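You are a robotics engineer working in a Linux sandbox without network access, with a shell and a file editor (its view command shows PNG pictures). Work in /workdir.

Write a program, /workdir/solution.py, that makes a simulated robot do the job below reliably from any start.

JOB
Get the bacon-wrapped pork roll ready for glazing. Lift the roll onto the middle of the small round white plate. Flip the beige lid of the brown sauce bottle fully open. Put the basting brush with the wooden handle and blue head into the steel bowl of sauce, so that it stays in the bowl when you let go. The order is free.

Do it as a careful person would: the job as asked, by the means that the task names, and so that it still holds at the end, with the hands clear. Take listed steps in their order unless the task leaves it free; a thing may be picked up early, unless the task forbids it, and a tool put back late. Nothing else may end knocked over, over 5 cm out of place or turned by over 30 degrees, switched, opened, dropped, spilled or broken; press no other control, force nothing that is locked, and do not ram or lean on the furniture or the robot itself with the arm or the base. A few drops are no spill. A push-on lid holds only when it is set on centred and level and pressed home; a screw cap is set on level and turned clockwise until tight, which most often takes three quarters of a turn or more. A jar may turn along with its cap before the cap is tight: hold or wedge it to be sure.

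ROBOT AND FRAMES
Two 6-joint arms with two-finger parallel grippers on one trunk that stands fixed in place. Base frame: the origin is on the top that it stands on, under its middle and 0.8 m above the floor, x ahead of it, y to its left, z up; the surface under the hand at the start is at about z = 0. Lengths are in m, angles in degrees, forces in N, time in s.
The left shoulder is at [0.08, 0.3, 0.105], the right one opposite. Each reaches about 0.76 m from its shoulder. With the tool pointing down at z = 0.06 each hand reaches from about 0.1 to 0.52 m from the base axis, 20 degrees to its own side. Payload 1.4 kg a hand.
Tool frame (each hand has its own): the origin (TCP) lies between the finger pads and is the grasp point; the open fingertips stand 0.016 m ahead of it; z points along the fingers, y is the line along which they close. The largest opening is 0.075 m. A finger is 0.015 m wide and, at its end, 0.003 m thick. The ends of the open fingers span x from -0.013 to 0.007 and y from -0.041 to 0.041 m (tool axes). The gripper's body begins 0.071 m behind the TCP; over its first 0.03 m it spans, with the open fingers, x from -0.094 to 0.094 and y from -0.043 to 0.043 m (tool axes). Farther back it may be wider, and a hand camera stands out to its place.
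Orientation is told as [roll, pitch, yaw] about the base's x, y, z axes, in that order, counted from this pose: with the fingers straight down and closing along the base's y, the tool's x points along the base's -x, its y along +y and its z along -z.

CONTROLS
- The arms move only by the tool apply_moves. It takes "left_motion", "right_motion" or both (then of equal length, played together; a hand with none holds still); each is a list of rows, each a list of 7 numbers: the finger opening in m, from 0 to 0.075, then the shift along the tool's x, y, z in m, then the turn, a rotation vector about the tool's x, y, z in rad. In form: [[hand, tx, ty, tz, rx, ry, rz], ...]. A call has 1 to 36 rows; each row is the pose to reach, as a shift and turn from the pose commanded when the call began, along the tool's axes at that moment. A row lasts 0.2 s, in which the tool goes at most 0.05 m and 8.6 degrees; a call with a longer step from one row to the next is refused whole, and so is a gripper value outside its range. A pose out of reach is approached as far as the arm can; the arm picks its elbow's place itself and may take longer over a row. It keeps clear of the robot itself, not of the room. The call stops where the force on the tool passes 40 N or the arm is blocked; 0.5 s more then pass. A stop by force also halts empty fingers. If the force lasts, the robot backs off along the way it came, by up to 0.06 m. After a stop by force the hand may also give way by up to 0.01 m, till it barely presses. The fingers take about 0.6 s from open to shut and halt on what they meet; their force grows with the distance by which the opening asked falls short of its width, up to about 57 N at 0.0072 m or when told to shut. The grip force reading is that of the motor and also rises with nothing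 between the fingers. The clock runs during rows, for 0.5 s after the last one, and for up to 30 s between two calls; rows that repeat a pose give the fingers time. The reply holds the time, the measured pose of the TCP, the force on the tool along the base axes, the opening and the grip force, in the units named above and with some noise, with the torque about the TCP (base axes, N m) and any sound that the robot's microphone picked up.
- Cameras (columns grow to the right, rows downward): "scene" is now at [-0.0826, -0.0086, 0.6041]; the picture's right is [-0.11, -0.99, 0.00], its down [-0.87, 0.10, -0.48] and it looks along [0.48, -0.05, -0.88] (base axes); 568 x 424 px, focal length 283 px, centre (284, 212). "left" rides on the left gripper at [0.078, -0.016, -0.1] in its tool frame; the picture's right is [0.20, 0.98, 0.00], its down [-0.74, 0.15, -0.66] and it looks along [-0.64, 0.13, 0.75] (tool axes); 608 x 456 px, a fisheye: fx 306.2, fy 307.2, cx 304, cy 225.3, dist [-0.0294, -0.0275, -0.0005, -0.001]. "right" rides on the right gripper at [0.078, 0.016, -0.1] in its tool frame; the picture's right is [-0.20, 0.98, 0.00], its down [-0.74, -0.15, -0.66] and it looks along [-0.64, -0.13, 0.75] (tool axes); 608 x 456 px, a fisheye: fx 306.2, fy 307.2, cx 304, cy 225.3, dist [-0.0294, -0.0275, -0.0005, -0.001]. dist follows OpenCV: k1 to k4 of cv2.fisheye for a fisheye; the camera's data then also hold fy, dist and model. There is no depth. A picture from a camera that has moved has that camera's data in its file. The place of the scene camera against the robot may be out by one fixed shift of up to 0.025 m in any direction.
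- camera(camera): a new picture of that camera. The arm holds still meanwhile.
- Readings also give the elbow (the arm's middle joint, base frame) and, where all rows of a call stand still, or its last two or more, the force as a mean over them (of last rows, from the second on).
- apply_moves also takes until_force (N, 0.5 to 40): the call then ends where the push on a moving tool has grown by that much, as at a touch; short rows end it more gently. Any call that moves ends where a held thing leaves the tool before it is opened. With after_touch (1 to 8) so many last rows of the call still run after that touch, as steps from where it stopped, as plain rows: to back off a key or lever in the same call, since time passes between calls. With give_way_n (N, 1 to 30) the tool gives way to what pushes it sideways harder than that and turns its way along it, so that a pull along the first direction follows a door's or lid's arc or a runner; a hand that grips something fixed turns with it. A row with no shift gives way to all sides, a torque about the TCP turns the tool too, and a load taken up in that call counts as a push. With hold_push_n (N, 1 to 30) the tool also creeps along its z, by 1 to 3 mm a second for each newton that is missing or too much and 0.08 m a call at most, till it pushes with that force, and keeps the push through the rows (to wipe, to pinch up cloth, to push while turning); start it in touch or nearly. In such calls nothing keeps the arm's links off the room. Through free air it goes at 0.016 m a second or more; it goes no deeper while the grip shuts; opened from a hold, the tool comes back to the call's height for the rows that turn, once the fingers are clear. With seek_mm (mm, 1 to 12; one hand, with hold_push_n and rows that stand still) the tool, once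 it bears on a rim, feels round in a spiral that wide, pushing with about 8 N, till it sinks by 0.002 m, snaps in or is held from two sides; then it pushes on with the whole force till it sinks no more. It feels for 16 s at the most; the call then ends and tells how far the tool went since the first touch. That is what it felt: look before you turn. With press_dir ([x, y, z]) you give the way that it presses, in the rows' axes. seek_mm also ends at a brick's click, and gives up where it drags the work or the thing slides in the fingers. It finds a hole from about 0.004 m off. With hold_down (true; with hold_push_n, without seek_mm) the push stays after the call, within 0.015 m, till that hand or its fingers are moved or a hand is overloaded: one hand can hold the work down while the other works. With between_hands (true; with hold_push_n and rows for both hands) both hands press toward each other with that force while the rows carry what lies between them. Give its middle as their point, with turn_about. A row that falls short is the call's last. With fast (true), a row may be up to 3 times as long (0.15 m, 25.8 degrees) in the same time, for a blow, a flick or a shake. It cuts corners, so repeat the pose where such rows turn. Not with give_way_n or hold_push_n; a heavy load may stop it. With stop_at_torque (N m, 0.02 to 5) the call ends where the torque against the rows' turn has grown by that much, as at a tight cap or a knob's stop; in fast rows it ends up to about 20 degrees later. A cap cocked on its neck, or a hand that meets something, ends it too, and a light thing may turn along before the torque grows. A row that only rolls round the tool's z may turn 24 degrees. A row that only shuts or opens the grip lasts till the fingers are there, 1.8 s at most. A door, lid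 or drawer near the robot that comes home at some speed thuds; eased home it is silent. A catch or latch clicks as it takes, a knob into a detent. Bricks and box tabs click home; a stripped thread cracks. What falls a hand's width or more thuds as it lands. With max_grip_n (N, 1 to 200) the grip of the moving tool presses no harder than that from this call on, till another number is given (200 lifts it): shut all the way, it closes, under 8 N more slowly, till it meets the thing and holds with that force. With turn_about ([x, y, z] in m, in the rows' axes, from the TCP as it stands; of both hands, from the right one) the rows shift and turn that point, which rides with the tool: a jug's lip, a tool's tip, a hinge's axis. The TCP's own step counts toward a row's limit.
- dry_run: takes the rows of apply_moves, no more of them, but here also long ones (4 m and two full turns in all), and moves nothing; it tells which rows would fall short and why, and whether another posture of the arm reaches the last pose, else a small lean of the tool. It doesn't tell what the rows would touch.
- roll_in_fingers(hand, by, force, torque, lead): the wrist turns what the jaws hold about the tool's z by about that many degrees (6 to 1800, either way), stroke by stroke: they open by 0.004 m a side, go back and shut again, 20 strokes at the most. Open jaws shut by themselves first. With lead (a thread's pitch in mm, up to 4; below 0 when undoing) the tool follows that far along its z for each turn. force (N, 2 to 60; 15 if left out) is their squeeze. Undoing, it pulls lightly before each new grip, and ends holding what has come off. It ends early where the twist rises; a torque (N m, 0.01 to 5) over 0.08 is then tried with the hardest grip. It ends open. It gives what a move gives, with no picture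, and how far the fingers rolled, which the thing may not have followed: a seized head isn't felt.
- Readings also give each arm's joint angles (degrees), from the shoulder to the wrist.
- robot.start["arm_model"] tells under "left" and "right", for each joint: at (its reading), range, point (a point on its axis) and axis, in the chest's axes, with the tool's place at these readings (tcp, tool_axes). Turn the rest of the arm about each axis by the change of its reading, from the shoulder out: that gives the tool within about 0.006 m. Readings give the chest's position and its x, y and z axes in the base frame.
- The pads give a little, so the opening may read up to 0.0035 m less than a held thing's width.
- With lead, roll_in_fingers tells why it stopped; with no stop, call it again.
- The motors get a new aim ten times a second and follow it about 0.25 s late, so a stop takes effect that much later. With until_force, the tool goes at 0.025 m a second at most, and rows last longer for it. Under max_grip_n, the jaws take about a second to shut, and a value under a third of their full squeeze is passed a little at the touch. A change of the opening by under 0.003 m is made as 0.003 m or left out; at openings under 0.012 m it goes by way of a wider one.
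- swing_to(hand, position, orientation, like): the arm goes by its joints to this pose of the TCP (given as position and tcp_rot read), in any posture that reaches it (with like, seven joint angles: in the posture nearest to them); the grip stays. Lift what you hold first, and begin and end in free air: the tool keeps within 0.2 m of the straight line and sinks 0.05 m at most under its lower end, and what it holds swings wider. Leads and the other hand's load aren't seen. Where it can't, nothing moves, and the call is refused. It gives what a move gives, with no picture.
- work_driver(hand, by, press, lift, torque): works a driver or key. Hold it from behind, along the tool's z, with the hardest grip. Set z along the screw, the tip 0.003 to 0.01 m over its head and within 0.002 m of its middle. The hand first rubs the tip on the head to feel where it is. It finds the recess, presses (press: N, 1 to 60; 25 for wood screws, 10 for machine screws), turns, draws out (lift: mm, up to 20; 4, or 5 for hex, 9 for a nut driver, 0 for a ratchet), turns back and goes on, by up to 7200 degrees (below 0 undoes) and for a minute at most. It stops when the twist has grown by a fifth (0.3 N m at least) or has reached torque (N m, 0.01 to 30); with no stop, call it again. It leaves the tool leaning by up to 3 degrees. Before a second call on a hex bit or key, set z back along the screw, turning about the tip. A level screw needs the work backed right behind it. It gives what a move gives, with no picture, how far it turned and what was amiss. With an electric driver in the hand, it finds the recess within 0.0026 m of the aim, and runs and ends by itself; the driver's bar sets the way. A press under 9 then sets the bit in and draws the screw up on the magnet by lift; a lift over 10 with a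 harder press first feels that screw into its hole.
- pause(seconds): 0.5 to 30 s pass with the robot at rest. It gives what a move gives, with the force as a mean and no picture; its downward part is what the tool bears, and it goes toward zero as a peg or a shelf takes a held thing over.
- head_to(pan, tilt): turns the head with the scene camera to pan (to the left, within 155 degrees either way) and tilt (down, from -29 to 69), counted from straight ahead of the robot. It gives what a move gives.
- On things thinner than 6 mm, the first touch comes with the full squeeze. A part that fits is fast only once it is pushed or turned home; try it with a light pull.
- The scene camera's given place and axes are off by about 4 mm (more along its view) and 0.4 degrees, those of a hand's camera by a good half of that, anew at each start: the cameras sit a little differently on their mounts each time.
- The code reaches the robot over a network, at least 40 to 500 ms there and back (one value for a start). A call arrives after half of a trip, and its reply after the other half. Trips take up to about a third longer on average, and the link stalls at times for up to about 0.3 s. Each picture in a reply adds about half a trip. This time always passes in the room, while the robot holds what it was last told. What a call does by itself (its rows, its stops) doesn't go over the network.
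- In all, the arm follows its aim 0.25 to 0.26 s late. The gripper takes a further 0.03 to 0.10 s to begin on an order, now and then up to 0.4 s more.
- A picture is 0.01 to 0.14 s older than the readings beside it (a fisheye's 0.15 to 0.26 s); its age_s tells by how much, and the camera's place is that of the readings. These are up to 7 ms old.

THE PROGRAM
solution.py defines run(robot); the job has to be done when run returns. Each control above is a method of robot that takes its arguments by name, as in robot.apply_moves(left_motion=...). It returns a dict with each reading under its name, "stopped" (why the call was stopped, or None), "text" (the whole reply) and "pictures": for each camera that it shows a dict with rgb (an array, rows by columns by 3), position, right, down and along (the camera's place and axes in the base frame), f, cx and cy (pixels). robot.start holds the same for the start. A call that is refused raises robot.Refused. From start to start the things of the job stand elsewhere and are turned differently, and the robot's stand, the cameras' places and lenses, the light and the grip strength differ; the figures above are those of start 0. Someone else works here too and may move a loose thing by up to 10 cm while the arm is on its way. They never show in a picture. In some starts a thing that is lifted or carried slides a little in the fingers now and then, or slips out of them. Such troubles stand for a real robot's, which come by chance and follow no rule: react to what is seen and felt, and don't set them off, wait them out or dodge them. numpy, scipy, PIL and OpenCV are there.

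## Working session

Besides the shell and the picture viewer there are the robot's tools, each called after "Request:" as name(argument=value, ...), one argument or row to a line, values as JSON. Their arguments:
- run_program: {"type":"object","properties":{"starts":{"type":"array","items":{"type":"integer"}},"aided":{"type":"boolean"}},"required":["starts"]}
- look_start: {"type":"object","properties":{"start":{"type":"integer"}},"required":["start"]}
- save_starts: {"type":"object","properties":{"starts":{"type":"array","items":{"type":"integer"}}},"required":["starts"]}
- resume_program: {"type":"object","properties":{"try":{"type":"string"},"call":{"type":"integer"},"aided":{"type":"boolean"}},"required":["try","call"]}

Start 0 reads:
clock: 0.0
left_position: [0.4, 0.2972, 0.1168]
left_tcp_rot: [-0.3, -0.4, 0.2]
left_contact_force: [-1.4, 0.0, 0.0]
left_wrist_torque: [-0.02, 0.01, 0.0]
left_gripper_width: 0.075
left_finger_force: 0.1
left_joint angles: [0.3, 24.6, 0.0, 76.3, 78.7, 89.7, 0.5]
left_elbow: [0.1901, 0.2991, 0.3451]
right_position: [0.3995, -0.2975, 0.1308]
right_tcp_rot: [0.3, -0.5, -0.4]
right_contact_force: [0.1, 0.2, 0.7]
right_wrist_torque: [0.0, 0.02, -0.01]
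right_gripper_width: 0.075
right_finger_force: 0.1
right_joint angles: [0.2, 24.8, 0.0, 72.9, 81.8, 89.7, 0.6]
right_elbow: [0.1911, -0.2992, 0.3449]
chest position: [-0.0002, -0.0, 0.1052]
chest axes: [[1.0, 0.0, 0.0], [0.0, 1.0, 0.0], [0.0, 0.0, 1.0]]
head pan, tilt: [-6.3, 61.2]
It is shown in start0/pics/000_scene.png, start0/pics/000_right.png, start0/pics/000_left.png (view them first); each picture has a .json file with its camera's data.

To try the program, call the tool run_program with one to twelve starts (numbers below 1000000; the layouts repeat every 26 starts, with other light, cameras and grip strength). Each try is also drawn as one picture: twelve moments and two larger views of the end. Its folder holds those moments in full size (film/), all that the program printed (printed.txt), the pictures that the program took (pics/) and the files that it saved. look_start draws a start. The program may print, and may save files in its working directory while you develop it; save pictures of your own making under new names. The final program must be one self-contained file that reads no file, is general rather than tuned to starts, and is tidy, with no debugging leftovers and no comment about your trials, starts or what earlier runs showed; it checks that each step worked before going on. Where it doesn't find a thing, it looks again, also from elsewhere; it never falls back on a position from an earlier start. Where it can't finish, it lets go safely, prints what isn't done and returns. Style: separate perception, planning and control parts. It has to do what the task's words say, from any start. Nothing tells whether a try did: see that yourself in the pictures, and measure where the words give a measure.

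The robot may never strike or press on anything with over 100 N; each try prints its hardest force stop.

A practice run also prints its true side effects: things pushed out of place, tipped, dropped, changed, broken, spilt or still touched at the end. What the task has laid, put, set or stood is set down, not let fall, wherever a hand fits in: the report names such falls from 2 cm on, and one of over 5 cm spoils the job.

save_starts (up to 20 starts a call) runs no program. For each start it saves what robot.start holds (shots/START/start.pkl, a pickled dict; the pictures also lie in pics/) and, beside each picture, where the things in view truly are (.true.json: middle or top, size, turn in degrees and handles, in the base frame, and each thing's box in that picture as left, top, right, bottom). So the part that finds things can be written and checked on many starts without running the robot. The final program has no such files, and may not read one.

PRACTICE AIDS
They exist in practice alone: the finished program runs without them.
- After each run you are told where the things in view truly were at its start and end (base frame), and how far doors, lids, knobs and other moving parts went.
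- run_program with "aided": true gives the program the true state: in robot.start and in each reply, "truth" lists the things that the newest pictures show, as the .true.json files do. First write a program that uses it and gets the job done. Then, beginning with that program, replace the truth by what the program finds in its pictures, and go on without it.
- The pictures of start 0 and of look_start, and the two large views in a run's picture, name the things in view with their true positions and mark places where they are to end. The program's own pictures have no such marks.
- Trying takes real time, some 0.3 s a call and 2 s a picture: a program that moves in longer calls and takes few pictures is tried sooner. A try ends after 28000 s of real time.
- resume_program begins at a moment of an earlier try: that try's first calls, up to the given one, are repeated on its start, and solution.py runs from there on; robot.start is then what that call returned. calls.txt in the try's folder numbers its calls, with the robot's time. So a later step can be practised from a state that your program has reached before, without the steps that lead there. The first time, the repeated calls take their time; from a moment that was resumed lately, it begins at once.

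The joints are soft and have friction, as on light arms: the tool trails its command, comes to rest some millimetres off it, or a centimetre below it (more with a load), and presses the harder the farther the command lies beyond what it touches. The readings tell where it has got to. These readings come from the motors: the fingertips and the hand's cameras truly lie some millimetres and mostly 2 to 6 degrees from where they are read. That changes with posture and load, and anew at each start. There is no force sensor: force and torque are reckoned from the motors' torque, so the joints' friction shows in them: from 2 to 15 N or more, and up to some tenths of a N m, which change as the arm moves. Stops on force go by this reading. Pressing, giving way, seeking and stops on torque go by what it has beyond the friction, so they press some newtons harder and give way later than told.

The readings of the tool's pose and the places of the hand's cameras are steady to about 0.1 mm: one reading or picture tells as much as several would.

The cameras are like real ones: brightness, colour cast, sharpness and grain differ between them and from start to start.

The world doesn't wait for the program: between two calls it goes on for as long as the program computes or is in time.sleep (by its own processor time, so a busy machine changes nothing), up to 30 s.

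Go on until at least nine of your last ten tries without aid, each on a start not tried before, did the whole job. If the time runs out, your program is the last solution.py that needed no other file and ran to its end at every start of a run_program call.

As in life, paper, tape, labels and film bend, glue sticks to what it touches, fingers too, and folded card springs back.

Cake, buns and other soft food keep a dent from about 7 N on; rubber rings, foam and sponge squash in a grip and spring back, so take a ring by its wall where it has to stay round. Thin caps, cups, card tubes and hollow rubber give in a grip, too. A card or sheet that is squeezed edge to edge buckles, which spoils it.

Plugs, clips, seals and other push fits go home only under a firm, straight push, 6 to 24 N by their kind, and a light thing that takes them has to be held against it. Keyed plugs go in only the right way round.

```bash
cd /workdir; ls -laR . | head -50; cat start0/pics/*.json; nproc; free -g; python3 -c "import cv2, scipy, numpy; print(cv2.__version__, scipy.__version__, numpy.__version__)"; pip list 2>/dev/null
```

```text
.:
total 16
drwxr-xr-x  4 agent agent 4096 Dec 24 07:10 .
drwxr-xr-x 22 root  root  4096 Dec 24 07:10 ..
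drwxr-xr-x  2 agent agent 4096 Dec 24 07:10 pics
drwxr-xr-x  3 agent agent 4096 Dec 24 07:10 start0

./pics:
total 8
drwxr-xr-x 2 agent agent 4096 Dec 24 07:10 .
drwxr-xr-x 4 agent agent 4096 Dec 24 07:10 ..

./start0:
total 12
drwxr-xr-x 3 agent agent 4096 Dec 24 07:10 .
drwxr-xr-x 4 agent agent 4096 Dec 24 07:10 ..
drwxr-xr-x 2 agent agent 4096 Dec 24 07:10 pics

./start0/pics:
total 1232
drwxr-xr-x 2 agent agent   4096 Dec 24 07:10 .
drwxr-xr-x 3 agent agent   4096 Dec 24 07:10 ..
-rw-r--r-- 1 agent agent    276 Jan  1  1970 000_left.json
-rw-r--r-- 1 agent agent 429747 Jan  1  1970 000_left.png
-rw-r--r-- 1 agent agent    277 Jan  1  1970 000_right.json
-rw-r--r-- 1 agent agent 423252 Jan  1  1970 000_right.png
-rw-r--r-- 1 agent agent    200 Jan  1  1970 000_scene.json
-rw-r--r-- 1 agent agent 381749 Jan  1  1970 000_scene.png
{"position": [0.3195, 0.2804, 0.2174], "right": [-0.2065, 0.9784, -0.0061], "down": [0.7332, 0.1588, 0.6613], "along": [0.648, 0.1322, -0.7501], "f": 306.2, "cx": 304.0, "cy": 225.3, "fy": 307.2, "dist": [-0.0294, -0.0275, -0.0005, -0.001], "model": "fisheye", "age_s": 0.216}{"position": [0.3206, -0.2809, 0.2313], "right": [0.2089, 0.9779, 0.0071], "down": [0.7316, -0.1611, 0.6625], "along": [0.649, -0.1331, -0.7491], "f": 306.2, "cx": 304.0, "cy": 225.3, "fy": 307.2, "dist": [-0.0294, -0.0275, -0.0005, -0.001], "model": "fisheye", "age_s": 0.158}{"position": [-0.0826, -0.0086, 0.6041], "right": [-0.1101, -0.9939, 0.0], "down": [-0.8711, 0.0965, -0.4815], "along": [0.4786, -0.053, -0.8764], "f": 283.0, "cx": 284.0, "cy": 212.0, "age_s": 0.049}2
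               total        used        free      shared  buff/cache   available
Mem:               3           0           3           0           0           3
Swap:              0           0           0
4.12.0 1.16.1 2.3.5
```

View /workdir/start0/pics/000_scene.png

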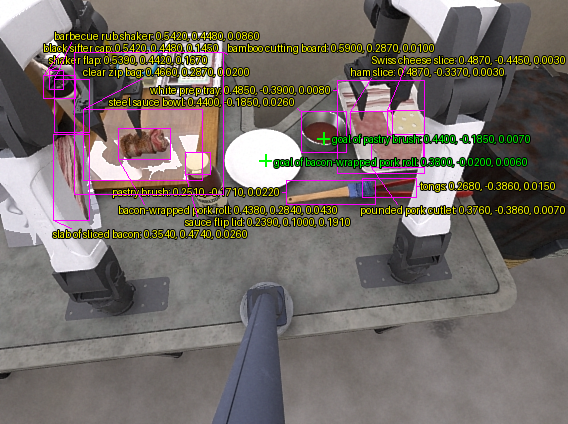

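View /workdir/start0/pics/000_right.png

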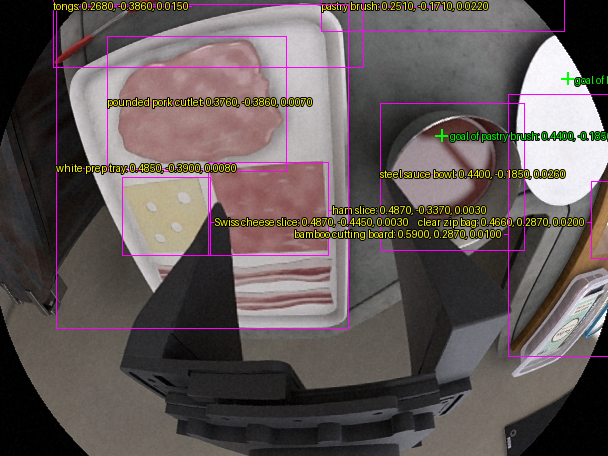

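View /workdir/start0/pics/000_left.png

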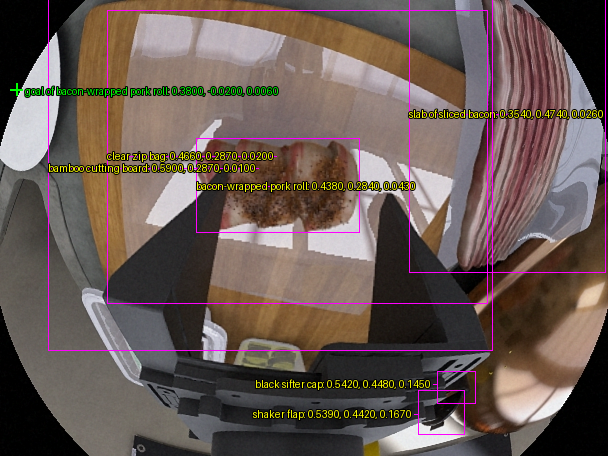

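Request:
save_starts(
  starts=[0,1,2,3,4,5,6,7,8,9,10,11,12,13,14,15,16,17,18,19],
)

```text
shots/0: start.pkl, pics/000_scene.true.json, pics/000_right.true.json, pics/000_left.true.json
shots/1: start.pkl, pics/000_scene.true.json, pics/000_right.true.json, pics/000_left.true.json
shots/2: start.pkl, pics/000_scene.true.json, pics/000_right.true.json, pics/000_left.true.json
shots/3: start.pkl, pics/000_scene.true.json, pics/000_right.true.json, pics/000_left.true.json
shots/4: start.pkl, pics/000_scene.true.json, pics/000_right.true.json, pics/000_left.true.json
shots/5: start.pkl, pics/000_scene.true.json, pics/000_right.true.json, pics/000_left.true.json
shots/6: start.pkl, pics/000_scene.true.json, pics/000_right.true.json, pics/000_left.true.json
shots/7: start.pkl, pics/000_scene.true.json, pics/000_right.true.json, pics/000_left.true.json
shots/8: start.pkl, pics/000_scene.true.json, pics/000_right.true.json, pics/000_left.true.json
shots/9: start.pkl, pics/000_scene.true.json, pics/000_right.true.json, pics/000_left.true.json
shots/10: start.pkl, pics/000_scene.true.json, pics/000_right.true.json, pics/000_left.true.json
shots/11: start.pkl, pics/000_scene.true.json, pics/000_right.true.json, pics/000_left.true.json
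shots/12: start.pkl, pics/000_scene.true.json, pics/000_right.true.json, pics/000_left.true.json
shots/13: start.pkl, pics/000_scene.true.json, pics/000_right.true.json, pics/000_left.true.json
shots/14: start.pkl, pics/000_scene.true.json, pics/000_right.true.json, pics/000_left.true.json
shots/15: start.pkl, pics/000_scene.true.json, pics/000_right.true.json, pics/000_left.true.json
shots/16: start.pkl, pics/000_scene.true.json, pics/000_right.true.json, pics/000_left.true.json
shots/17: start.pkl, pics/000_scene.true.json, pics/000_right.true.json, pics/000_left.true.json
shots/18: start.pkl, pics/000_scene.true.json, pics/000_right.true.json, pics/000_left.true.json
shots/19: start.pkl, pics/000_scene.true.json, pics/000_right.true.json, pics/000_left.true.json
```

```bash
cd /workdir; ls -R shots/0; cat shots/0/pics/000_scene.true.json; python3 -c "
import pickle
d=pickle.load(open('shots/0/start.pkl','rb'))
for k,v in d.items():
    if k=='pictures':
        for c,p in v.items(): print(c,{a:(b if a!='rgb' else b.shape) for a,b in p.items()})
    else: print(k,':',v)
"
```

```text
shots/0:
pics
start.pkl

shots/0/pics:
000_left.json
000_left.png
000_left.true.json
000_right.json
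000_right.png
000_right.true.json
000_scene.json
000_scene.png
000_scene.true.json
{"time_s": 0.0, "things": [{"name": "bacon-wrapped pork roll", "centre": [0.438, 0.284, 0.043], "corners": [[0.469, 0.234, 0.046], [0.456, 0.331, 0.045], [0.404, 0.325, 0.044], [0.425, 0.235, 0.037]], "top_z": 0.069, "box": [118, 128, 170, 159]}, {"name": "side plate", "top": [0.38, -0.02, 0.006], "size": [0.117, 0.117], "yaw": -90.0}, {"name": "sauce flip lid", "centre": [0.239, 0.1, 0.191], "handles": [[0.215, 0.1, 0.191]], "moves": "turns", "axis": [0.0, 1.0, 0.0], "pivot": [0.261, 0.1, 0.187], "now": -0.0, "shut_open": [0.0, 150.0], "box": [185, 152, 210, 174]}, {"name": "pastry brush", "centre": [0.251, -0.171, 0.022], "size": [0.206, 0.036, 0.011], "yaw": -92.0, "tilt": 11, "foot_top_z": [-0.002, 0.045], "handles": [[0.253, -0.133, 0.015]], "box": [286, 180, 375, 204]}, {"name": "steel sauce bowl", "centre": [0.44, -0.185, 0.026], "size": [0.12, 0.117, 0.053], "yaw": -90.0, "tilt": 0, "foot_top_z": [0.0, 0.053], "box": [301, 111, 346, 152]}, {"name": "clear zip bag", "centre": [0.466, 0.287, 0.02], "corners": [[0.604, 0.411, 0.02], [0.355, 0.435, 0.02], [0.329, 0.163, 0.02], [0.578, 0.139, 0.02]], "top_z": 0.021, "own_corners": [[0.355, 0.435, 0.02], [0.329, 0.163, 0.02], [0.578, 0.139, 0.02], [0.604, 0.411, 0.02]], "lies_open": 1.0, "box": [83, 109, 202, 180]}, {"name": "pounded pork cutlet", "centre": [0.376, -0.386, 0.007], "corners": [[0.403, -0.463, 0.007], [0.413, -0.328, 0.006], [0.331, -0.334, 0.007], [0.342, -0.447, 0.007]], "top_z": 0.012, "box": [371, 137, 423, 167]}, {"name": "ham slice", "centre": [0.487, -0.337, 0.003], "corners": [[0.537, -0.387, 0.003], [0.537, -0.287, 0.003], [0.437, -0.287, 0.003], [0.437, -0.387, 0.003]], "top_z": 0.003, "own_corners": [[0.437, -0.287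, 0.003], [0.437, -0.387, 0.003], [0.537, -0.387, 0.003], [0.537, -0.287, 0.003]], "lies_open": 1.0, "box": [350, 111, 392, 138]}, {"name": "white prep tray", "centre": [0.485, -0.39, 0.008], "size": [0.243, 0.353, 0.016], "yaw": -90.0, "tilt": 0, "foot_top_z": [0.0, 0.016], "box": [337, 80, 424, 173]}, {"name": "tongs", "centre": [0.268, -0.386, 0.015], "size": [0.269, 0.045, 0.03], "yaw": -90.0, "tilt": 0, "foot_top_z": [0.0, 0.03], "handles": [[0.253, -0.354, 0.015]], "box": [362, 178, 416, 197]}, {"name": "slab of sliced bacon", "centre": [0.354, 0.474, 0.026], "corners": [[0.492, 0.482, 0.027], [0.467, 0.538, 0.028], [0.228, 0.484, 0.003], [0.246, 0.409, 0.015]], "top_z": 0.045, "box": [53, 134, 89, 220]}, {"name": "shaker flap", "centre": [0.539, 0.442, 0.167], "handles": [[0.537, 0.436, 0.182]], "moves": "turns", "axis": [-0.95, 0.31, 0.0], "pivot": [0.542, 0.448, 0.157], "now": 62.0, "shut_open": [0.0, 130.0], "box": [49, 70, 63, 89]}, {"name": "black sifter cap", "centre": [0.542, 0.448, 0.145], "size": [0.055, 0.055, 0.022], "yaw": -90.0, "tilt": 0, "foot_top_z": [0.134, 0.156], "box": [43, 75, 75, 98]}, {"name": "barbecue rub shaker", "centre": [0.542, 0.448, 0.086], "size": [0.054, 0.054, 0.131], "yaw": -90.0, "tilt": 0, "foot_top_z": [0.02, 0.151], "box": [54, 79, 89, 132]}, {"name": "Swiss cheese slice", "centre": [0.487, -0.445, 0.003], "corners": [[0.532, -0.49, 0.003], [0.532, -0.4, 0.003], [0.442, -0.4, 0.003], [0.442, -0.49, 0.003]], "top_z": 0.003, "own_corners": [[0.442, -0.4, 0.003], [0.442, -0.49, 0.003], [0.532, -0.49, 0.003], [0.532, -0.4, 0.003]], "lies_open": 1.0, "box": [387, 110, 424, 134]}, {"name": "bamboo cutting board", "centre": [0.59, 0.287, 0.01], "size": [0.386, 0.538, 0.02], "yaw": -92.0, "tilt": 0, "foot_top_z": [0.0, 0.02], "box":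 [74, 52, 223, 194]}]}stopped : None
text : clock: 0.0
left_position: [0.4, 0.2972, 0.1168]
left_tcp_rot: [-0.3, -0.4, 0.2]
left_contact_force: [-1.4, 0.0, 0.0]
left_wrist_torque: [-0.02, 0.01, 0.0]
left_gripper_width: 0.075
left_finger_force: 0.1
left_joint angles: [0.3, 24.6, 0.0, 76.3, 78.7, 89.7, 0.5]
left_elbow: [0.1901, 0.2991, 0.3451]
right_position: [0.3995, -0.2975, 0.1308]
right_tcp_rot: [0.3, -0.5, -0.4]
right_contact_force: [0.1, 0.2, 0.7]
right_wrist_torque: [0.0, 0.02, -0.01]
right_gripper_width: 0.075
right_finger_force: 0.1
right_joint angles: [0.2, 24.8, 0.0, 72.9, 81.8, 89.7, 0.6]
right_elbow: [0.1911, -0.2992, 0.3449]
chest position: [-0.0002, -0.0, 0.1052]
chest axes: [[1.0, 0.0, 0.0], [0.0, 1.0, 0.0], [0.0, 0.0, 1.0]]
head pan, tilt: [-6.3, 61.2]
clock : 0.0
left_position : [0.4, 0.2972, 0.1168]
left_tcp_rot : [-0.3, -0.4, 0.2]
left_contact_force : [-1.4, 0.0, 0.0]
left_wrist_torque : [-0.02, 0.01, 0.0]
left_gripper_width : 0.075
left_finger_force : 0.1
left_joint angles : [0.3, 24.6, 0.0, 76.3, 78.7, 89.7, 0.5]
left_elbow : [0.1901, 0.2991, 0.3451]
right_position : [0.3995, -0.2975, 0.1308]
right_tcp_rot : [0.3, -0.5, -0.4]
right_contact_force : [0.1, 0.2, 0.7]
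right_wrist_torque : [0.0, 0.02, -0.01]
right_gripper_width : 0.075
right_finger_force : 0.1
right_joint angles : [0.2, 24.8, 0.0, 72.9, 81.8, 89.7, 0.6]
right_elbow : [0.1911, -0.2992, 0.3449]
chest position : [-0.0002, -0.0, 0.1052]
chest axes : [[1.0, 0.0, 0.0], [0.0, 1.0, 0.0], [0.0, 0.0, 1.0]]
head pan, tilt : [-6.3, 61.2]
scene {'position': array([-0.0826, -0.0086,  0.6041]), 'right': array([-0.1101, -0.9939,  0.    ]), 'down': array([-0.8711,  0.0965, -0.4815]), 'along': array([ 0.4786, -0.053 , -0.8764]), 'f': 283.0, 'cx': 284.0, 'cy': 212.0, 'age_s': 0.049, 'rgb': (424, 568, 3)}
right {'position': array([ 0.3206, -0.2809,  0.2313]), 'right': array([0.2089, 0.9779, 0.0071]), 'down': array([ 0.7316, -0.1611,  0.6625]), 'along': array([ 0.649 , -0.1331, -0.7491]), 'f': 306.2, 'cx': 304.0, 'cy': 225.3, 'fy': 307.2, 'dist': array([-0.0294, -0.0275, -0.0005, -0.001 ]), 'model': 'fisheye', 'age_s': 0.158, 'rgb': (456, 608, 3)}
left {'position': array([0.3195, 0.2804, 0.2174]), 'right': array([-0.2065,  0.9784, -0.0061]), 'down': array([0.7332, 0.1588, 0.6613]), 'along': array([ 0.648 ,  0.1322, -0.7501]), 'f': 306.2, 'cx': 304.0, 'cy': 225.3, 'fy': 307.2, 'dist': array([-0.0294, -0.0275, -0.0005, -0.001 ]), 'model': 'fisheye', 'age_s': 0.216, 'rgb': (456, 608, 3)}
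arm_model : {'left': {'at': [0.28, 24.64, 0.0, 76.28, 78.65, 89.71, 0.45], 'range': [[-148.0, 173.0], [-88.0, 118.0], [0.0, 0.0], [2.0, 175.0], [-88.0, 88.0], [2.0, 178.0], [-118.0, 118.0]], 'point': [[0.06, 0.3, -0.0409], [0.08, 0.2999, 0.0], [0.08, 0.2999, 0.0], [0.1901, 0.2993, 0.24], [0.442, 0.2981, 0.2525], [0.482, 0.2979, 0.1788], [0.4428, 0.2979, 0.1432]], 'axis': [[0.0, 0.0, -1.0], [0.0049, 1.0, 0.0], [0.0, 0.0, 0.0], [0.0049, 1.0, 0.0], [0.0049, 1.0, 0.0], [1.0, -0.0049, 0.0075], [-0.0074, 0.005, 1.0]], 'slides': [False, False, False, False, False, False, False], 'tcp': [0.3998, 0.2972, 0.0119], 'tool_axes': [[-1.0, -0.003, -0.0074], [-0.003, 1.0, -0.0051], [0.0074, -0.005, -1.0]]}, 'right': {'at': [0.23, 24.77, 0.0, 72.9, 81.79, 89.71, 0.63], 'range': [[-148.0, 173.0], [-88.0, 118.0], [0.0, 0.0], [2.0, 175.0], [-88.0, 88.0], [2.0, 178.0], [-118.0, 118.0]], 'point': [[0.06, -0.3, -0.0409], [0.08, -0.2999, 0.0], [0.08, -0.2999, 0.0], [0.1906, -0.2994, 0.2398], [0.4414, -0.2984, 0.2665], [0.4816, -0.2983, 0.1929], [0.4424, -0.2983, 0.1572]], 'axis': [[0.0, 0.0, 1.0], [-0.0041, 1.0, 0.0], [0.0, 0.0, 0.0], [-0.0041, 1.0, 0.0], [-0.0041, 1.0, 0.0], [-1.0, -0.0041, -0.0094], [0.0093, 0.0052, -0.9999]], 'slides': [False, False, False, False, False, False, False], 'tcp': [0.3997, -0.2973, 0.0258], 'tool_axes': [[-0.9999, 0.0069, -0.0093], [0.0068, 1.0, 0.0052], [0.0093, 0.0052, -0.9999]]}}
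```

Request:
save_starts(
  starts=[20,21,22,23,24,25],
)

```text
shots/20: start.pkl, pics/000_scene.true.json, pics/000_right.true.json, pics/000_left.true.json
shots/21: start.pkl, pics/000_scene.true.json, pics/000_right.true.json, pics/000_left.true.json
shots/22: start.pkl, pics/000_scene.true.json, pics/000_right.true.json, pics/000_left.true.json
shots/23: start.pkl, pics/000_scene.true.json, pics/000_right.true.json, pics/000_left.true.json
shots/24: start.pkl, pics/000_scene.true.json, pics/000_right.true.json, pics/000_left.true.json
shots/25: start.pkl, pics/000_scene.true.json, pics/000_right.true.json, pics/000_left.true.json
```

```bash
cd /workdir; mkdir -p dev view; cat > dev/mont.py <<'E'
import pickle,cv2,numpy as np,sys
def load(s): return pickle.load(open(f'/workdir/shots/{s}/start.pkl','rb'))
for g in range(0,26,6):
    ims=[]
    for s in range(g,min(g+6,26)):
        im=load(s)['pictures']['scene']['rgb'][:,:,::-1].copy()
        im=cv2.resize(im[20:290,20:520],None,fx=1.6,fy=1.6,interpolation=cv2.INTER_CUBIC)
        cv2.putText(im,str(s),(5,25),0,0.8,(0,255,0),2); ims.append(im)
    while len(ims)<6: ims.append(ims[0]*0)
    cv2.imwrite(f'/workdir/view/m{g}.png',np.vstack([np.hstack(ims[i:i+2]) for i in (0,2,4)]))
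E
python3 dev/mont.py; python3 - <<'E'
import json,pickle
for s in range(26):
    T={}
    for c in ('scene','left','right'):
        for t in json.load(open(f'/workdir/shots/{s}/pics/000_{c}.true.json'))['things']: T.setdefault(t['name'],t)
    d=pickle.load(open(f'/workdir/shots/{s}/start.pkl','rb'))
    r=T.get('bacon-wrapped pork roll',{});p=T.get('side plate',{});l=T.get('sauce flip lid',{});b=T.get('pastry brush',{});w=T.get('steel sauce bowl',{})
    print(s,'roll',r.get('centre'),r.get('top_z'),'plate',p.get('top'),p.get('size'),'lid',l.get('centre'),l.get('axis'),l.get('pivot'),l.get('now'),'brush',b.get('centre'),b.get('size'),b.get('yaw'),b.get('tilt'),'bowl',w.get('centre'),w.get('size'), d['head pan, tilt'])
    if s<3: print(sorted(T))
E
```

```text
0 roll [0.438, 0.284, 0.043] 0.069 plate [0.38, -0.02, 0.006] [0.117, 0.117] lid [0.239, 0.1, 0.191] [0.0, 1.0, 0.0] [0.261, 0.1, 0.187] -0.0 brush [0.251, -0.171, 0.022] [0.206, 0.036, 0.011] -92.0 11 bowl [0.44, -0.185, 0.026] [0.12, 0.117, 0.053] [-6.3, 61.2]
['Swiss cheese slice', 'bacon-wrapped pork roll', 'bamboo cutting board', 'barbecue rub shaker', 'black sifter cap', 'clear zip bag', 'ham slice', 'pastry brush', 'pounded pork cutlet', 'sauce flip lid', 'shaker flap', 'side plate', 'slab of sliced bacon', 'steel sauce bowl', 'tongs', 'white prep tray']
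1 roll [0.438, 0.184, 0.043] 0.069 plate [0.38, -0.12, 0.006] [0.117, 0.117] lid [0.239, 0.0, 0.191] [0.0, 1.0, 0.0] [0.261, 0.0, 0.187] -0.0 brush [0.251, -0.271, 0.022] [0.206, 0.036, 0.011] -92.0 11 bowl [0.44, -0.285, 0.026] [0.12, 0.117, 0.053] [-17.3, 46.9]
['bacon wrapper', 'bacon-wrapped pork roll', 'bamboo cutting board', 'barbecue rub shaker', 'black sifter cap', 'clear zip bag', 'ham slice', 'pastry brush', 'pounded pork cutlet', 'sauce flip lid', 'side plate', 'slab of sliced bacon', 'steel sauce bowl', 'tongs', 'white prep tray']
2 roll [0.438, 0.234, 0.043] 0.069 plate [0.38, -0.07, 0.006] [0.117, 0.117] lid [0.239, 0.05, 0.191] [0.0, 1.0, 0.0] [0.261, 0.05, 0.187] -0.0 brush [0.251, -0.221, 0.022] [0.206, 0.036, 0.011] -92.0 11 bowl [0.44, -0.235, 0.026] [0.12, 0.117, 0.053] [4.7, 49.1]
['Swiss cheese slice', 'bacon wrapper', 'bacon-wrapped pork roll', 'bamboo cutting board', 'barbecue rub shaker', 'black sifter cap', 'clear zip bag', 'ham slice', 'pastry brush', 'pounded pork cutlet', 'sauce flip lid', 'side plate', 'slab of sliced bacon', 'steel sauce bowl', 'tongs', 'white prep tray']
3 roll [0.438, 0.284, 0.043] 0.069 plate [0.38, -0.02, 0.006] [0.117, 0.117] lid [0.239, 0.1, 0.191] [0.0, 1.0, 0.0] [0.261, 0.1, 0.187] -0.0 brush [0.251, -0.171, 0.022] [0.206, 0.036, 0.011] -92.0 11 bowl [0.44, -0.185, 0.026] [0.12, 0.117, 0.053] [9.3, 49.4]
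4 roll [0.438, 0.184, 0.043] 0.069 plate [0.38, -0.12, 0.006] [0.117, 0.117] lid [0.239, 0.0, 0.191] [0.0, 1.0, 0.0] [0.261, 0.0, 0.187] -0.0 brush [0.251, -0.271, 0.022] [0.206, 0.036, 0.011] -92.0 11 bowl [0.44, -0.285, 0.026] [0.12, 0.117, 0.053] [-4.8, 61.2]
5 roll [0.438, 0.234, 0.043] 0.069 plate [0.38, -0.07, 0.006] [0.117, 0.117] lid [0.239, 0.05, 0.191] [0.0, 1.0, 0.0] [0.261, 0.05, 0.187] -0.0 brush [0.251, -0.221, 0.022] [0.206, 0.036, 0.011] -92.0 11 bowl [0.44, -0.235, 0.026] [0.12, 0.117, 0.053] [-0.3, 48.1]
6 roll [0.438, 0.284, 0.043] 0.069 plate [0.38, -0.02, 0.006] [0.117, 0.117] lid [0.239, 0.1, 0.191] [0.0, 1.0, 0.0] [0.261, 0.1, 0.187] -0.0 brush [0.251, -0.171, 0.022] [0.206, 0.036, 0.011] -92.0 11 bowl [0.44, -0.185, 0.026] [0.12, 0.117, 0.053] [-9.6, 50.9]
7 roll [0.438, 0.184, 0.043] 0.069 plate [0.38, -0.12, 0.006] [0.117, 0.117] lid [0.239, 0.0, 0.191] [0.0, 1.0, 0.0] [0.261, 0.0, 0.187] -0.0 brush [0.251, -0.271, 0.022] [0.206, 0.036, 0.011] -92.0 11 bowl [0.44, -0.285, 0.026] [0.12, 0.117, 0.053] [-1.0, 58.9]
8 roll [0.438, 0.234, 0.043] 0.069 plate [0.38, -0.07, 0.006] [0.117, 0.117] lid [0.239, 0.05, 0.191] [0.0, 1.0, 0.0] [0.261, 0.05, 0.187] -0.0 brush [0.251, -0.221, 0.022] [0.206, 0.036, 0.011] -92.0 11 bowl [0.44, -0.235, 0.026] [0.12, 0.117, 0.053] [-7.6, 57.3]
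9 roll [0.438, 0.284, 0.043] 0.069 plate [0.38, -0.02, 0.006] [0.117, 0.117] lid [0.239, 0.1, 0.191] [0.0, 1.0, 0.0] [0.261, 0.1, 0.187] -0.0 brush [0.251, -0.171, 0.022] [0.206, 0.036, 0.011] -92.0 11 bowl [0.44, -0.185, 0.026] [0.12, 0.117, 0.053] [-0.1, 59.7]
10 roll [0.438, 0.184, 0.043] 0.069 plate [0.38, -0.12, 0.006] [0.117, 0.117] lid [0.239, 0.0, 0.191] [0.0, 1.0, 0.0] [0.261, 0.0, 0.187] -0.0 brush [0.251, -0.271, 0.022] [0.206, 0.036, 0.011] -92.0 11 bowl [0.44, -0.285, 0.026] [0.12, 0.117, 0.053] [-8.3, 45.2]
11 roll [0.438, 0.234, 0.043] 0.069 plate [0.38, -0.07, 0.006] [0.117, 0.117] lid [0.239, 0.05, 0.191] [0.0, 1.0, 0.0] [0.261, 0.05, 0.187] -0.0 brush [0.251, -0.221, 0.022] [0.206, 0.036, 0.011] -92.0 11 bowl [0.44, -0.235, 0.026] [0.12, 0.117, 0.053] [-2.2, 56.8]
12 roll [0.438, 0.284, 0.043] 0.069 plate [0.38, -0.02, 0.006] [0.117, 0.117] lid [0.239, 0.1, 0.191] [0.0, 1.0, 0.0] [0.261, 0.1, 0.187] -0.0 brush [0.251, -0.171, 0.022] [0.206, 0.036, 0.011] -92.0 11 bowl [0.44, -0.185, 0.026] [0.12, 0.117, 0.053] [7.4, 57.5]
13 roll [0.438, 0.184, 0.043] 0.069 plate [0.38, -0.12, 0.006] [0.117, 0.117] lid [0.239, 0.0, 0.191] [0.0, 1.0, 0.0] [0.261, 0.0, 0.187] -0.0 brush [0.251, -0.271, 0.022] [0.206, 0.036, 0.011] -92.0 11 bowl [0.44, -0.285, 0.026] [0.12, 0.117, 0.053] [-18.1, 57.0]
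14 roll [0.438, 0.234, 0.043] 0.069 plate [0.38, -0.07, 0.006] [0.117, 0.117] lid [0.239, 0.05, 0.191] [0.0, 1.0, 0.0] [0.261, 0.05, 0.187] -0.0 brush [0.251, -0.221, 0.022] [0.206, 0.036, 0.011] -92.0 11 bowl [0.44, -0.235, 0.026] [0.12, 0.117, 0.053] [-9.2, 55.8]
15 roll [0.438, 0.284, 0.043] 0.069 plate [0.38, -0.02, 0.006] [0.117, 0.117] lid [0.239, 0.1, 0.191] [0.0, 1.0, 0.0] [0.261, 0.1, 0.187] -0.0 brush [0.251, -0.171, 0.022] [0.206, 0.036, 0.011] -92.0 11 bowl [0.44, -0.185, 0.026] [0.12, 0.117, 0.053] [6.5, 60.9]
16 roll [0.438, 0.184, 0.043] 0.069 plate [0.38, -0.12, 0.006] [0.117, 0.117] lid [0.239, 0.0, 0.191] [0.0, 1.0, 0.0] [0.261, 0.0, 0.187] -0.0 brush [0.251, -0.271, 0.022] [0.206, 0.036, 0.011] -92.0 11 bowl [0.44, -0.285, 0.026] [0.12, 0.117, 0.053] [-5.0, 60.4]
17 roll [0.438, 0.234, 0.043] 0.069 plate [0.38, -0.07, 0.006] [0.117, 0.117] lid [0.239, 0.05, 0.191] [0.0, 1.0, 0.0] [0.261, 0.05, 0.187] -0.0 brush [0.251, -0.221, 0.022] [0.206, 0.036, 0.011] -92.0 11 bowl [0.44, -0.235, 0.026] [0.12, 0.117, 0.053] [4.2, 58.4]
18 roll [0.438, 0.284, 0.043] 0.069 plate [0.38, -0.02, 0.006] [0.117, 0.117] lid [0.239, 0.1, 0.191] [0.0, 1.0, 0.0] [0.261, 0.1, 0.187] -0.0 brush [0.251, -0.171, 0.022] [0.206, 0.036, 0.011] -92.0 11 bowl [0.44, -0.185, 0.026] [0.12, 0.117, 0.053] [13.3, 56.3]
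19 roll [0.438, 0.184, 0.043] 0.069 plate [0.38, -0.12, 0.006] [0.117, 0.117] lid [0.239, 0.0, 0.191] [0.0, 1.0, 0.0] [0.261, 0.0, 0.187] -0.0 brush [0.251, -0.271, 0.022] [0.206, 0.036, 0.011] -92.0 11 bowl [0.44, -0.285, 0.026] [0.12, 0.117, 0.053] [0.0, 55.3]
20 roll [0.438, 0.234, 0.043] 0.069 plate [0.38, -0.07, 0.006] [0.117, 0.117] lid [0.239, 0.05, 0.191] [0.0, 1.0, 0.0] [0.261, 0.05, 0.187] -0.0 brush [0.251, -0.221, 0.022] [0.206, 0.036, 0.011] -92.0 11 bowl [0.44, -0.235, 0.026] [0.12, 0.117, 0.053] [-12.1, 44.0]
21 roll [0.438, 0.284, 0.043] 0.069 plate [0.38, -0.02, 0.006] [0.117, 0.117] lid [0.239, 0.1, 0.191] [0.0, 1.0, 0.0] [0.261, 0.1, 0.187] -0.0 brush [0.251, -0.171, 0.022] [0.206, 0.036, 0.011] -92.0 11 bowl [0.44, -0.185, 0.026] [0.12, 0.117, 0.053] [2.2, 54.3]
22 roll [0.438, 0.184, 0.043] 0.069 plate [0.38, -0.12, 0.006] [0.117, 0.117] lid [0.239, 0.0, 0.191] [0.0, 1.0, 0.0] [0.261, 0.0, 0.187] -0.0 brush [0.251, -0.271, 0.022] [0.206, 0.036, 0.011] -92.0 11 bowl [0.44, -0.285, 0.026] [0.12, 0.117, 0.053] [-5.7, 52.0]
23 roll [0.438, 0.234, 0.043] 0.069 plate [0.38, -0.07, 0.006] [0.117, 0.117] lid [0.239, 0.05, 0.191] [0.0, 1.0, 0.0] [0.261, 0.05, 0.187] -0.0 brush [0.251, -0.221, 0.022] [0.206, 0.036, 0.011] -92.0 11 bowl [0.44, -0.235, 0.026] [0.12, 0.117, 0.053] [3.8, 54.2]
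24 roll [0.438, 0.284, 0.043] 0.069 plate [0.38, -0.02, 0.006] [0.117, 0.117] lid [0.239, 0.1, 0.191] [0.0, 1.0, 0.0] [0.261, 0.1, 0.187] -0.0 brush [0.251, -0.171, 0.022] [0.206, 0.036, 0.011] -92.0 11 bowl [0.44, -0.185, 0.026] [0.12, 0.117, 0.053] [1.2, 49.9]
25 roll [0.438, 0.184, 0.043] 0.069 plate [0.38, -0.12, 0.006] [0.117, 0.117] lid [0.239, 0.0, 0.191] [0.0, 1.0, 0.0] [0.261, 0.0, 0.187] -0.0 brush [0.251, -0.271, 0.022] [0.206, 0.036, 0.011] -92.0 11 bowl [0.44, -0.285, 0.026] [0.12, 0.117, 0.053] [-1.5, 49.4]
```

View /workdir/view/m0.png

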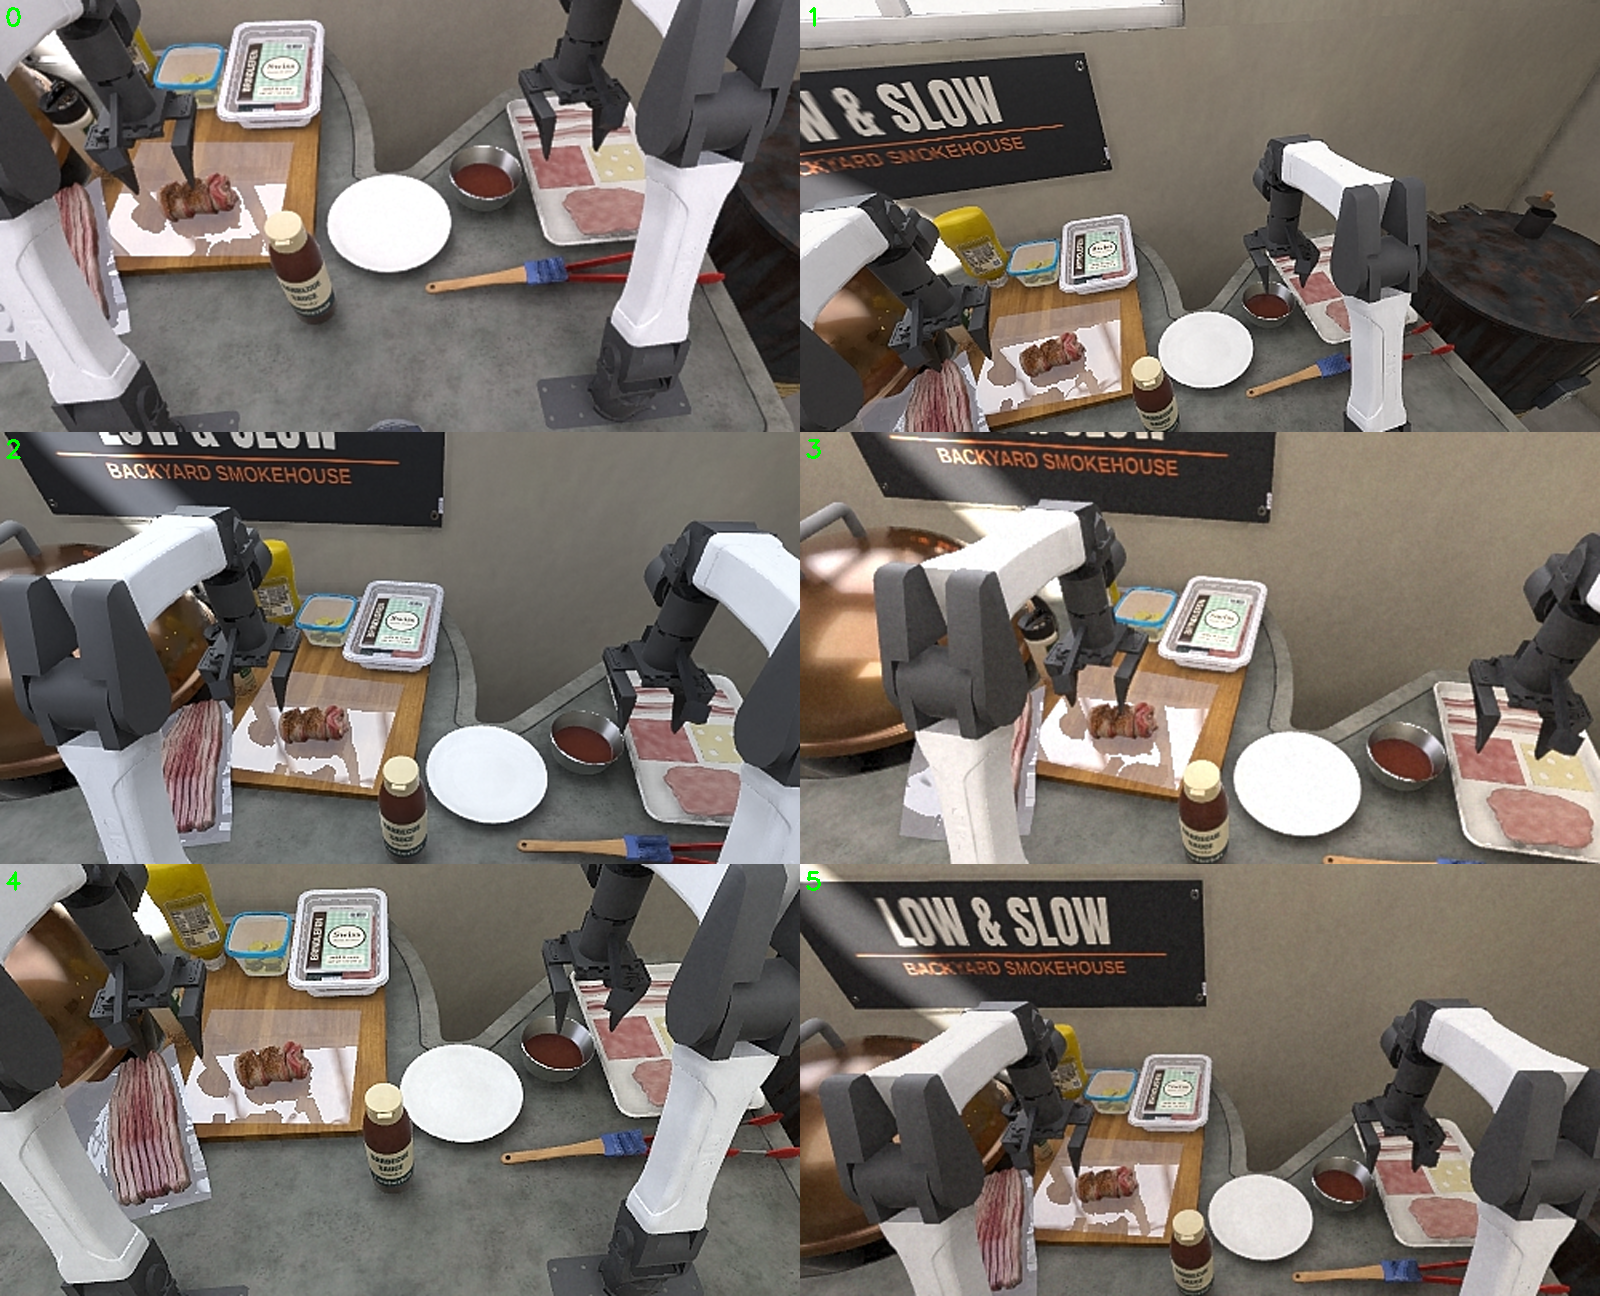

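```bash
cd /workdir; cat > dev/lib.py <<'E'
import numpy as np, cv2, pickle
from scipy.spatial.transform import Rotation as Rot
R0=np.diag([-1.,1,-1])
def rpy2R(a): return Rot.from_euler('xyz',a,degrees=True).as_matrix()@R0
def R2rpy(R): return Rot.from_matrix(R@R0).as_euler('xyz',degrees=True)
def unit(v): v=np.asarray(v,float); return v/np.linalg.norm(v)
def rotv(axis,deg): return Rot.from_rotvec(unit(axis)*np.radians(deg)).as_matrix()
class Kin:
    def __init__(s,start,hand):
        m=start['arm_model'][hand]; s.idx=[0,1,3,4,5,6]
        c=np.array(start['chest position'])
        s.at=np.array(m['at'])[s.idx]; s.rng=np.array(m['range'])[s.idx]
        s.pt=np.array(m['point'])[s.idx]+c; s.ax=np.array([unit(m['axis'][i]) for i in s.idx])
        s.tcp=np.array(m['tcp'])+c; s.R=Rot.from_matrix(np.array(m['tool_axes']).T).as_matrix()
    def fk(s,q,full=False):
        R=np.eye(3); t=np.zeros(3); P=[];A=[]
        for i in range(6):
            P.append(R@s.pt[i]+t);A.append(R@s.ax[i])
            Ri=cv2.Rodrigues(s.ax[i]*np.radians(q[i]-s.at[i]))[0]
            t=t+R@(s.pt[i]-Ri@s.pt[i]); R=R@Ri
        if full: return R@s.tcp+t,R@s.R,np.array(P),np.array(A)
        return R@s.tcp+t,R@s.R
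    def ik(s,p,R,q0=None,it=60,lim=True):
        q=np.array(s.at if q0 is None else q0,float)
        for k in range(it):
            pp,RR,P,A=s.fk(q,True)
            e=np.r_[p-pp,0.2*cv2.Rodrigues(R@RR.T)[0].ravel()]
            if np.linalg.norm(e)<1e-4: break
            J=np.vstack([np.cross(A,pp-P).T,0.2*A.T])
            dq=np.degrees(np.linalg.solve(J.T@J+1e-4*np.eye(6),J.T@e))
            q=q+dq*min(1,20/np.abs(dq).max())
            if lim: q=np.clip(q,s.rng[:,0],s.rng[:,1])
        return q,np.linalg.norm(e)
def load(s): return pickle.load(open(f'/workdir/shots/{s}/start.pkl','rb'))
def aim(az,down,spin=0):
    """tool pointing toward azimuth az, `down` degrees below horizontal; spin about own z"""
    return rotv([0,0,1],az)@rotv([0,1,0],down-90)@R0@rotv([0,0,1],spin)
E
python3 - <<'E'
import sys; sys.path.insert(0,'/workdir/dev')
from lib import *
np.set_printoptions(precision=3,suppress=True,linewidth=150)
st=load(0)
for h,sy in (('left',.3),('right',-.3)):
    K=Kin(st,h)
    for by in (0.1,0.0,-0.1):
      az=np.degrees(np.arctan2(by-sy,0.179))
      for z in (0.1,0.2):
        for dn in (0,15,30,45,60,75,90):
          for sp in (0,):
            q,e=K.ik(np.array([.239,by,z]),aim(az,dn,sp),lim=False)
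            ok=(q>K.rng[:,0]).all() and (q<K.rng[:,1]).all()
            if h=='left' or by==0.1:print(h,by,z,dn,sp,q.round(0),round(e,3),ok)
im=st['pictures']['scene']['rgb'][:,:,::-1]
cv2.imwrite('/workdir/view/a.png',cv2.resize(load(3)['pictures']['scene']['rgb'][80:330,60:540,::-1],None,fx=3,fy=3,interpolation=cv2.INTER_CUBIC))
E
```

```text
left 0.1 0.1 0 0 [ 48. -57. 185. -39.  90.  -0.] 0.0 False
left 0.1 0.1 15 0 [ 48. -56. 171.  -9.  90.  -0.] 0.0 True
left 0.1 0.1 30 0 [ 48. -45. 157.   9.  90.  -0.] 0.0 True
left 0.1 0.1 45 0 [ 48. -32. 142.  25.  90.  -0.] 0.0 True
left 0.1 0.1 60 0 [ 48. -19. 128.  40.  90.  -0.] 0.0 True
left 0.1 0.1 75 0 [ 48.  -5. 114.  56.  90.  -0.] 0.0 True
left 0.1 0.1 90 0 [ 48.   9. 101.  70.  90.  -0.] 0.0 True
left 0.1 0.2 0 0 [ 48. -66. 163.  -6.  90.  -0.] 0.0 True
left 0.1 0.2 15 0 [ 48. -56. 148.  13.  90.  -0.] 0.0 True
left 0.1 0.2 30 0 [ 48. -44. 133.  30.  90.  -0.] 0.0 True
left 0.1 0.2 45 0 [ 48. -30. 118.  47.  90.  -0.] 0.0 True
left 0.1 0.2 60 0 [ 48. -17. 104.  63.  90.  -0.] 0.0 True
left 0.1 0.2 75 0 [48. -3. 89. 78. 90. -0.] 0.0 True
left 0.1 0.2 90 0 [48. 11. 75. 94. 90. -0.] 0.0 False
left 0.0 0.1 0 0 [ 59.  -6. 172. -76.  90.  -0.] 0.0 True
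left 0.0 0.1 15 0 [ 59. -22. 161. -34.  90.  -0.] 0.0 True
left 0.0 0.1 30 0 [ 59. -20. 146.  -6.  90.  -0.] 0.0 True
left 0.0 0.1 45 0 [ 59. -12. 130.  17.  90.  -0.] 0.0 True
left 0.0 0.1 60 0 [ 59.  -0. 113.  37.  90.  -0.] 0.0 True
left 0.0 0.1 75 0 [59. 13. 95. 57. 90. -0.] 0.0 True
left 0.0 0.1 90 0 [59. 27. 76. 76. 90. -0.] 0.0 True
left 0.0 0.2 0 0 [ 59. -35. 157. -32.  90.  -0.] 0.0 True
left 0.0 0.2 15 0 [ 59. -33. 142.  -4.  90.  -0.] 0.0 True
left 0.0 0.2 30 0 [ 59. -24. 125.  19.  90.  -0.] 0.0 True
left 0.0 0.2 45 0 [ 59. -13. 108.  40.  90.  -0.] 0.0 True
left 0.0 0.2 60 0 [59.  1. 89. 60. 90. -0.] 0.0 True
left 0.0 0.2 75 0 [59. 16. 68. 81. 90. -0.] 0.0 True
left 0.0 0.2 90 0 [ 59.  35.  41. 104.  90.  -0.] 0.0 False
left -0.1 0.1 0 0 [ 66.  12. 153. -74.  90.  -0.] 0.0 True
left -0.1 0.1 15 0 [ 66.   1. 143. -39.  90.  -0.] 0.0 True
left -0.1 0.1 30 0 [ 66.   1. 129. -10.  90.  -0.] 0.0 True
left -0.1 0.1 45 0 [ 66.   8. 111.  16.  90.  -0.] 0.0 True
left -0.1 0.1 60 0 [66. 19. 91. 41. 90. -0.] 0.0 True
left -0.1 0.1 75 0 [66. 34. 66. 66. 90. -0.] 0.0 True
left -0.1 0.1 90 0 [ 66.  63.  14. 103.  90.  -0.] 0.002 False
left -0.1 0.2 0 0 [ 66.  -9. 142. -43.  90.  -0.] 0.0 True
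left -0.1 0.2 15 0 [ 66. -10. 128. -13.  90.  -0.] 0.0 True
left -0.1 0.2 30 0 [ 66.  -4. 110.  14.  90.  -0.] 0.0 True
left -0.1 0.2 45 0 [66.  6. 90. 39. 90. -0.] 0.0 True
left -0.1 0.2 60 0 [66. 21. 64. 65. 90. -0.] 0.0 True
left -0.1 0.2 75 0 [66. 47. 20. 98. 90. -0.] 0.005 False
left -0.1 0.2 90 0 [ 66.  60.  -0. 117.  90.  -0.] 0.048 False
right 0.1 0.1 0 0 [ 66.  12. 152. -74.  90.   0.] 0.0 True
right 0.1 0.1 15 0 [ 66.   1. 143. -39.  90.  -0.] 0.0 True
right 0.1 0.1 30 0 [ 66.   1. 129. -10.  90.  -0.] 0.0 True
right 0.1 0.1 45 0 [ 66.   8. 111.  16.  90.  -0.] 0.0 True
right 0.1 0.1 60 0 [66. 19. 91. 41. 90. -0.] 0.0 True
right 0.1 0.1 75 0 [66. 34. 66. 66. 90. -0.] 0.0 True
right 0.1 0.1 90 0 [ 66.  63.  14. 103.  90.  -0.] 0.002 False
right 0.1 0.2 0 0 [ 66.  -9. 142. -43.  90.   0.] 0.0 True
right 0.1 0.2 15 0 [ 66. -10. 128. -13.  90.  -0.] 0.0 True
right 0.1 0.2 30 0 [ 66.  -4. 110.  14.  90.  -0.] 0.0 True
right 0.1 0.2 45 0 [66.  6. 90. 39. 90. -0.] 0.0 True
right 0.1 0.2 60 0 [66. 21. 64. 65. 90. -0.] 0.0 True
right 0.1 0.2 75 0 [66. 47. 19. 98. 90. -0.] 0.005 False
right 0.1 0.2 90 0 [ 66.  61.  -2. 118.  90.  -0.] 0.047 False
```

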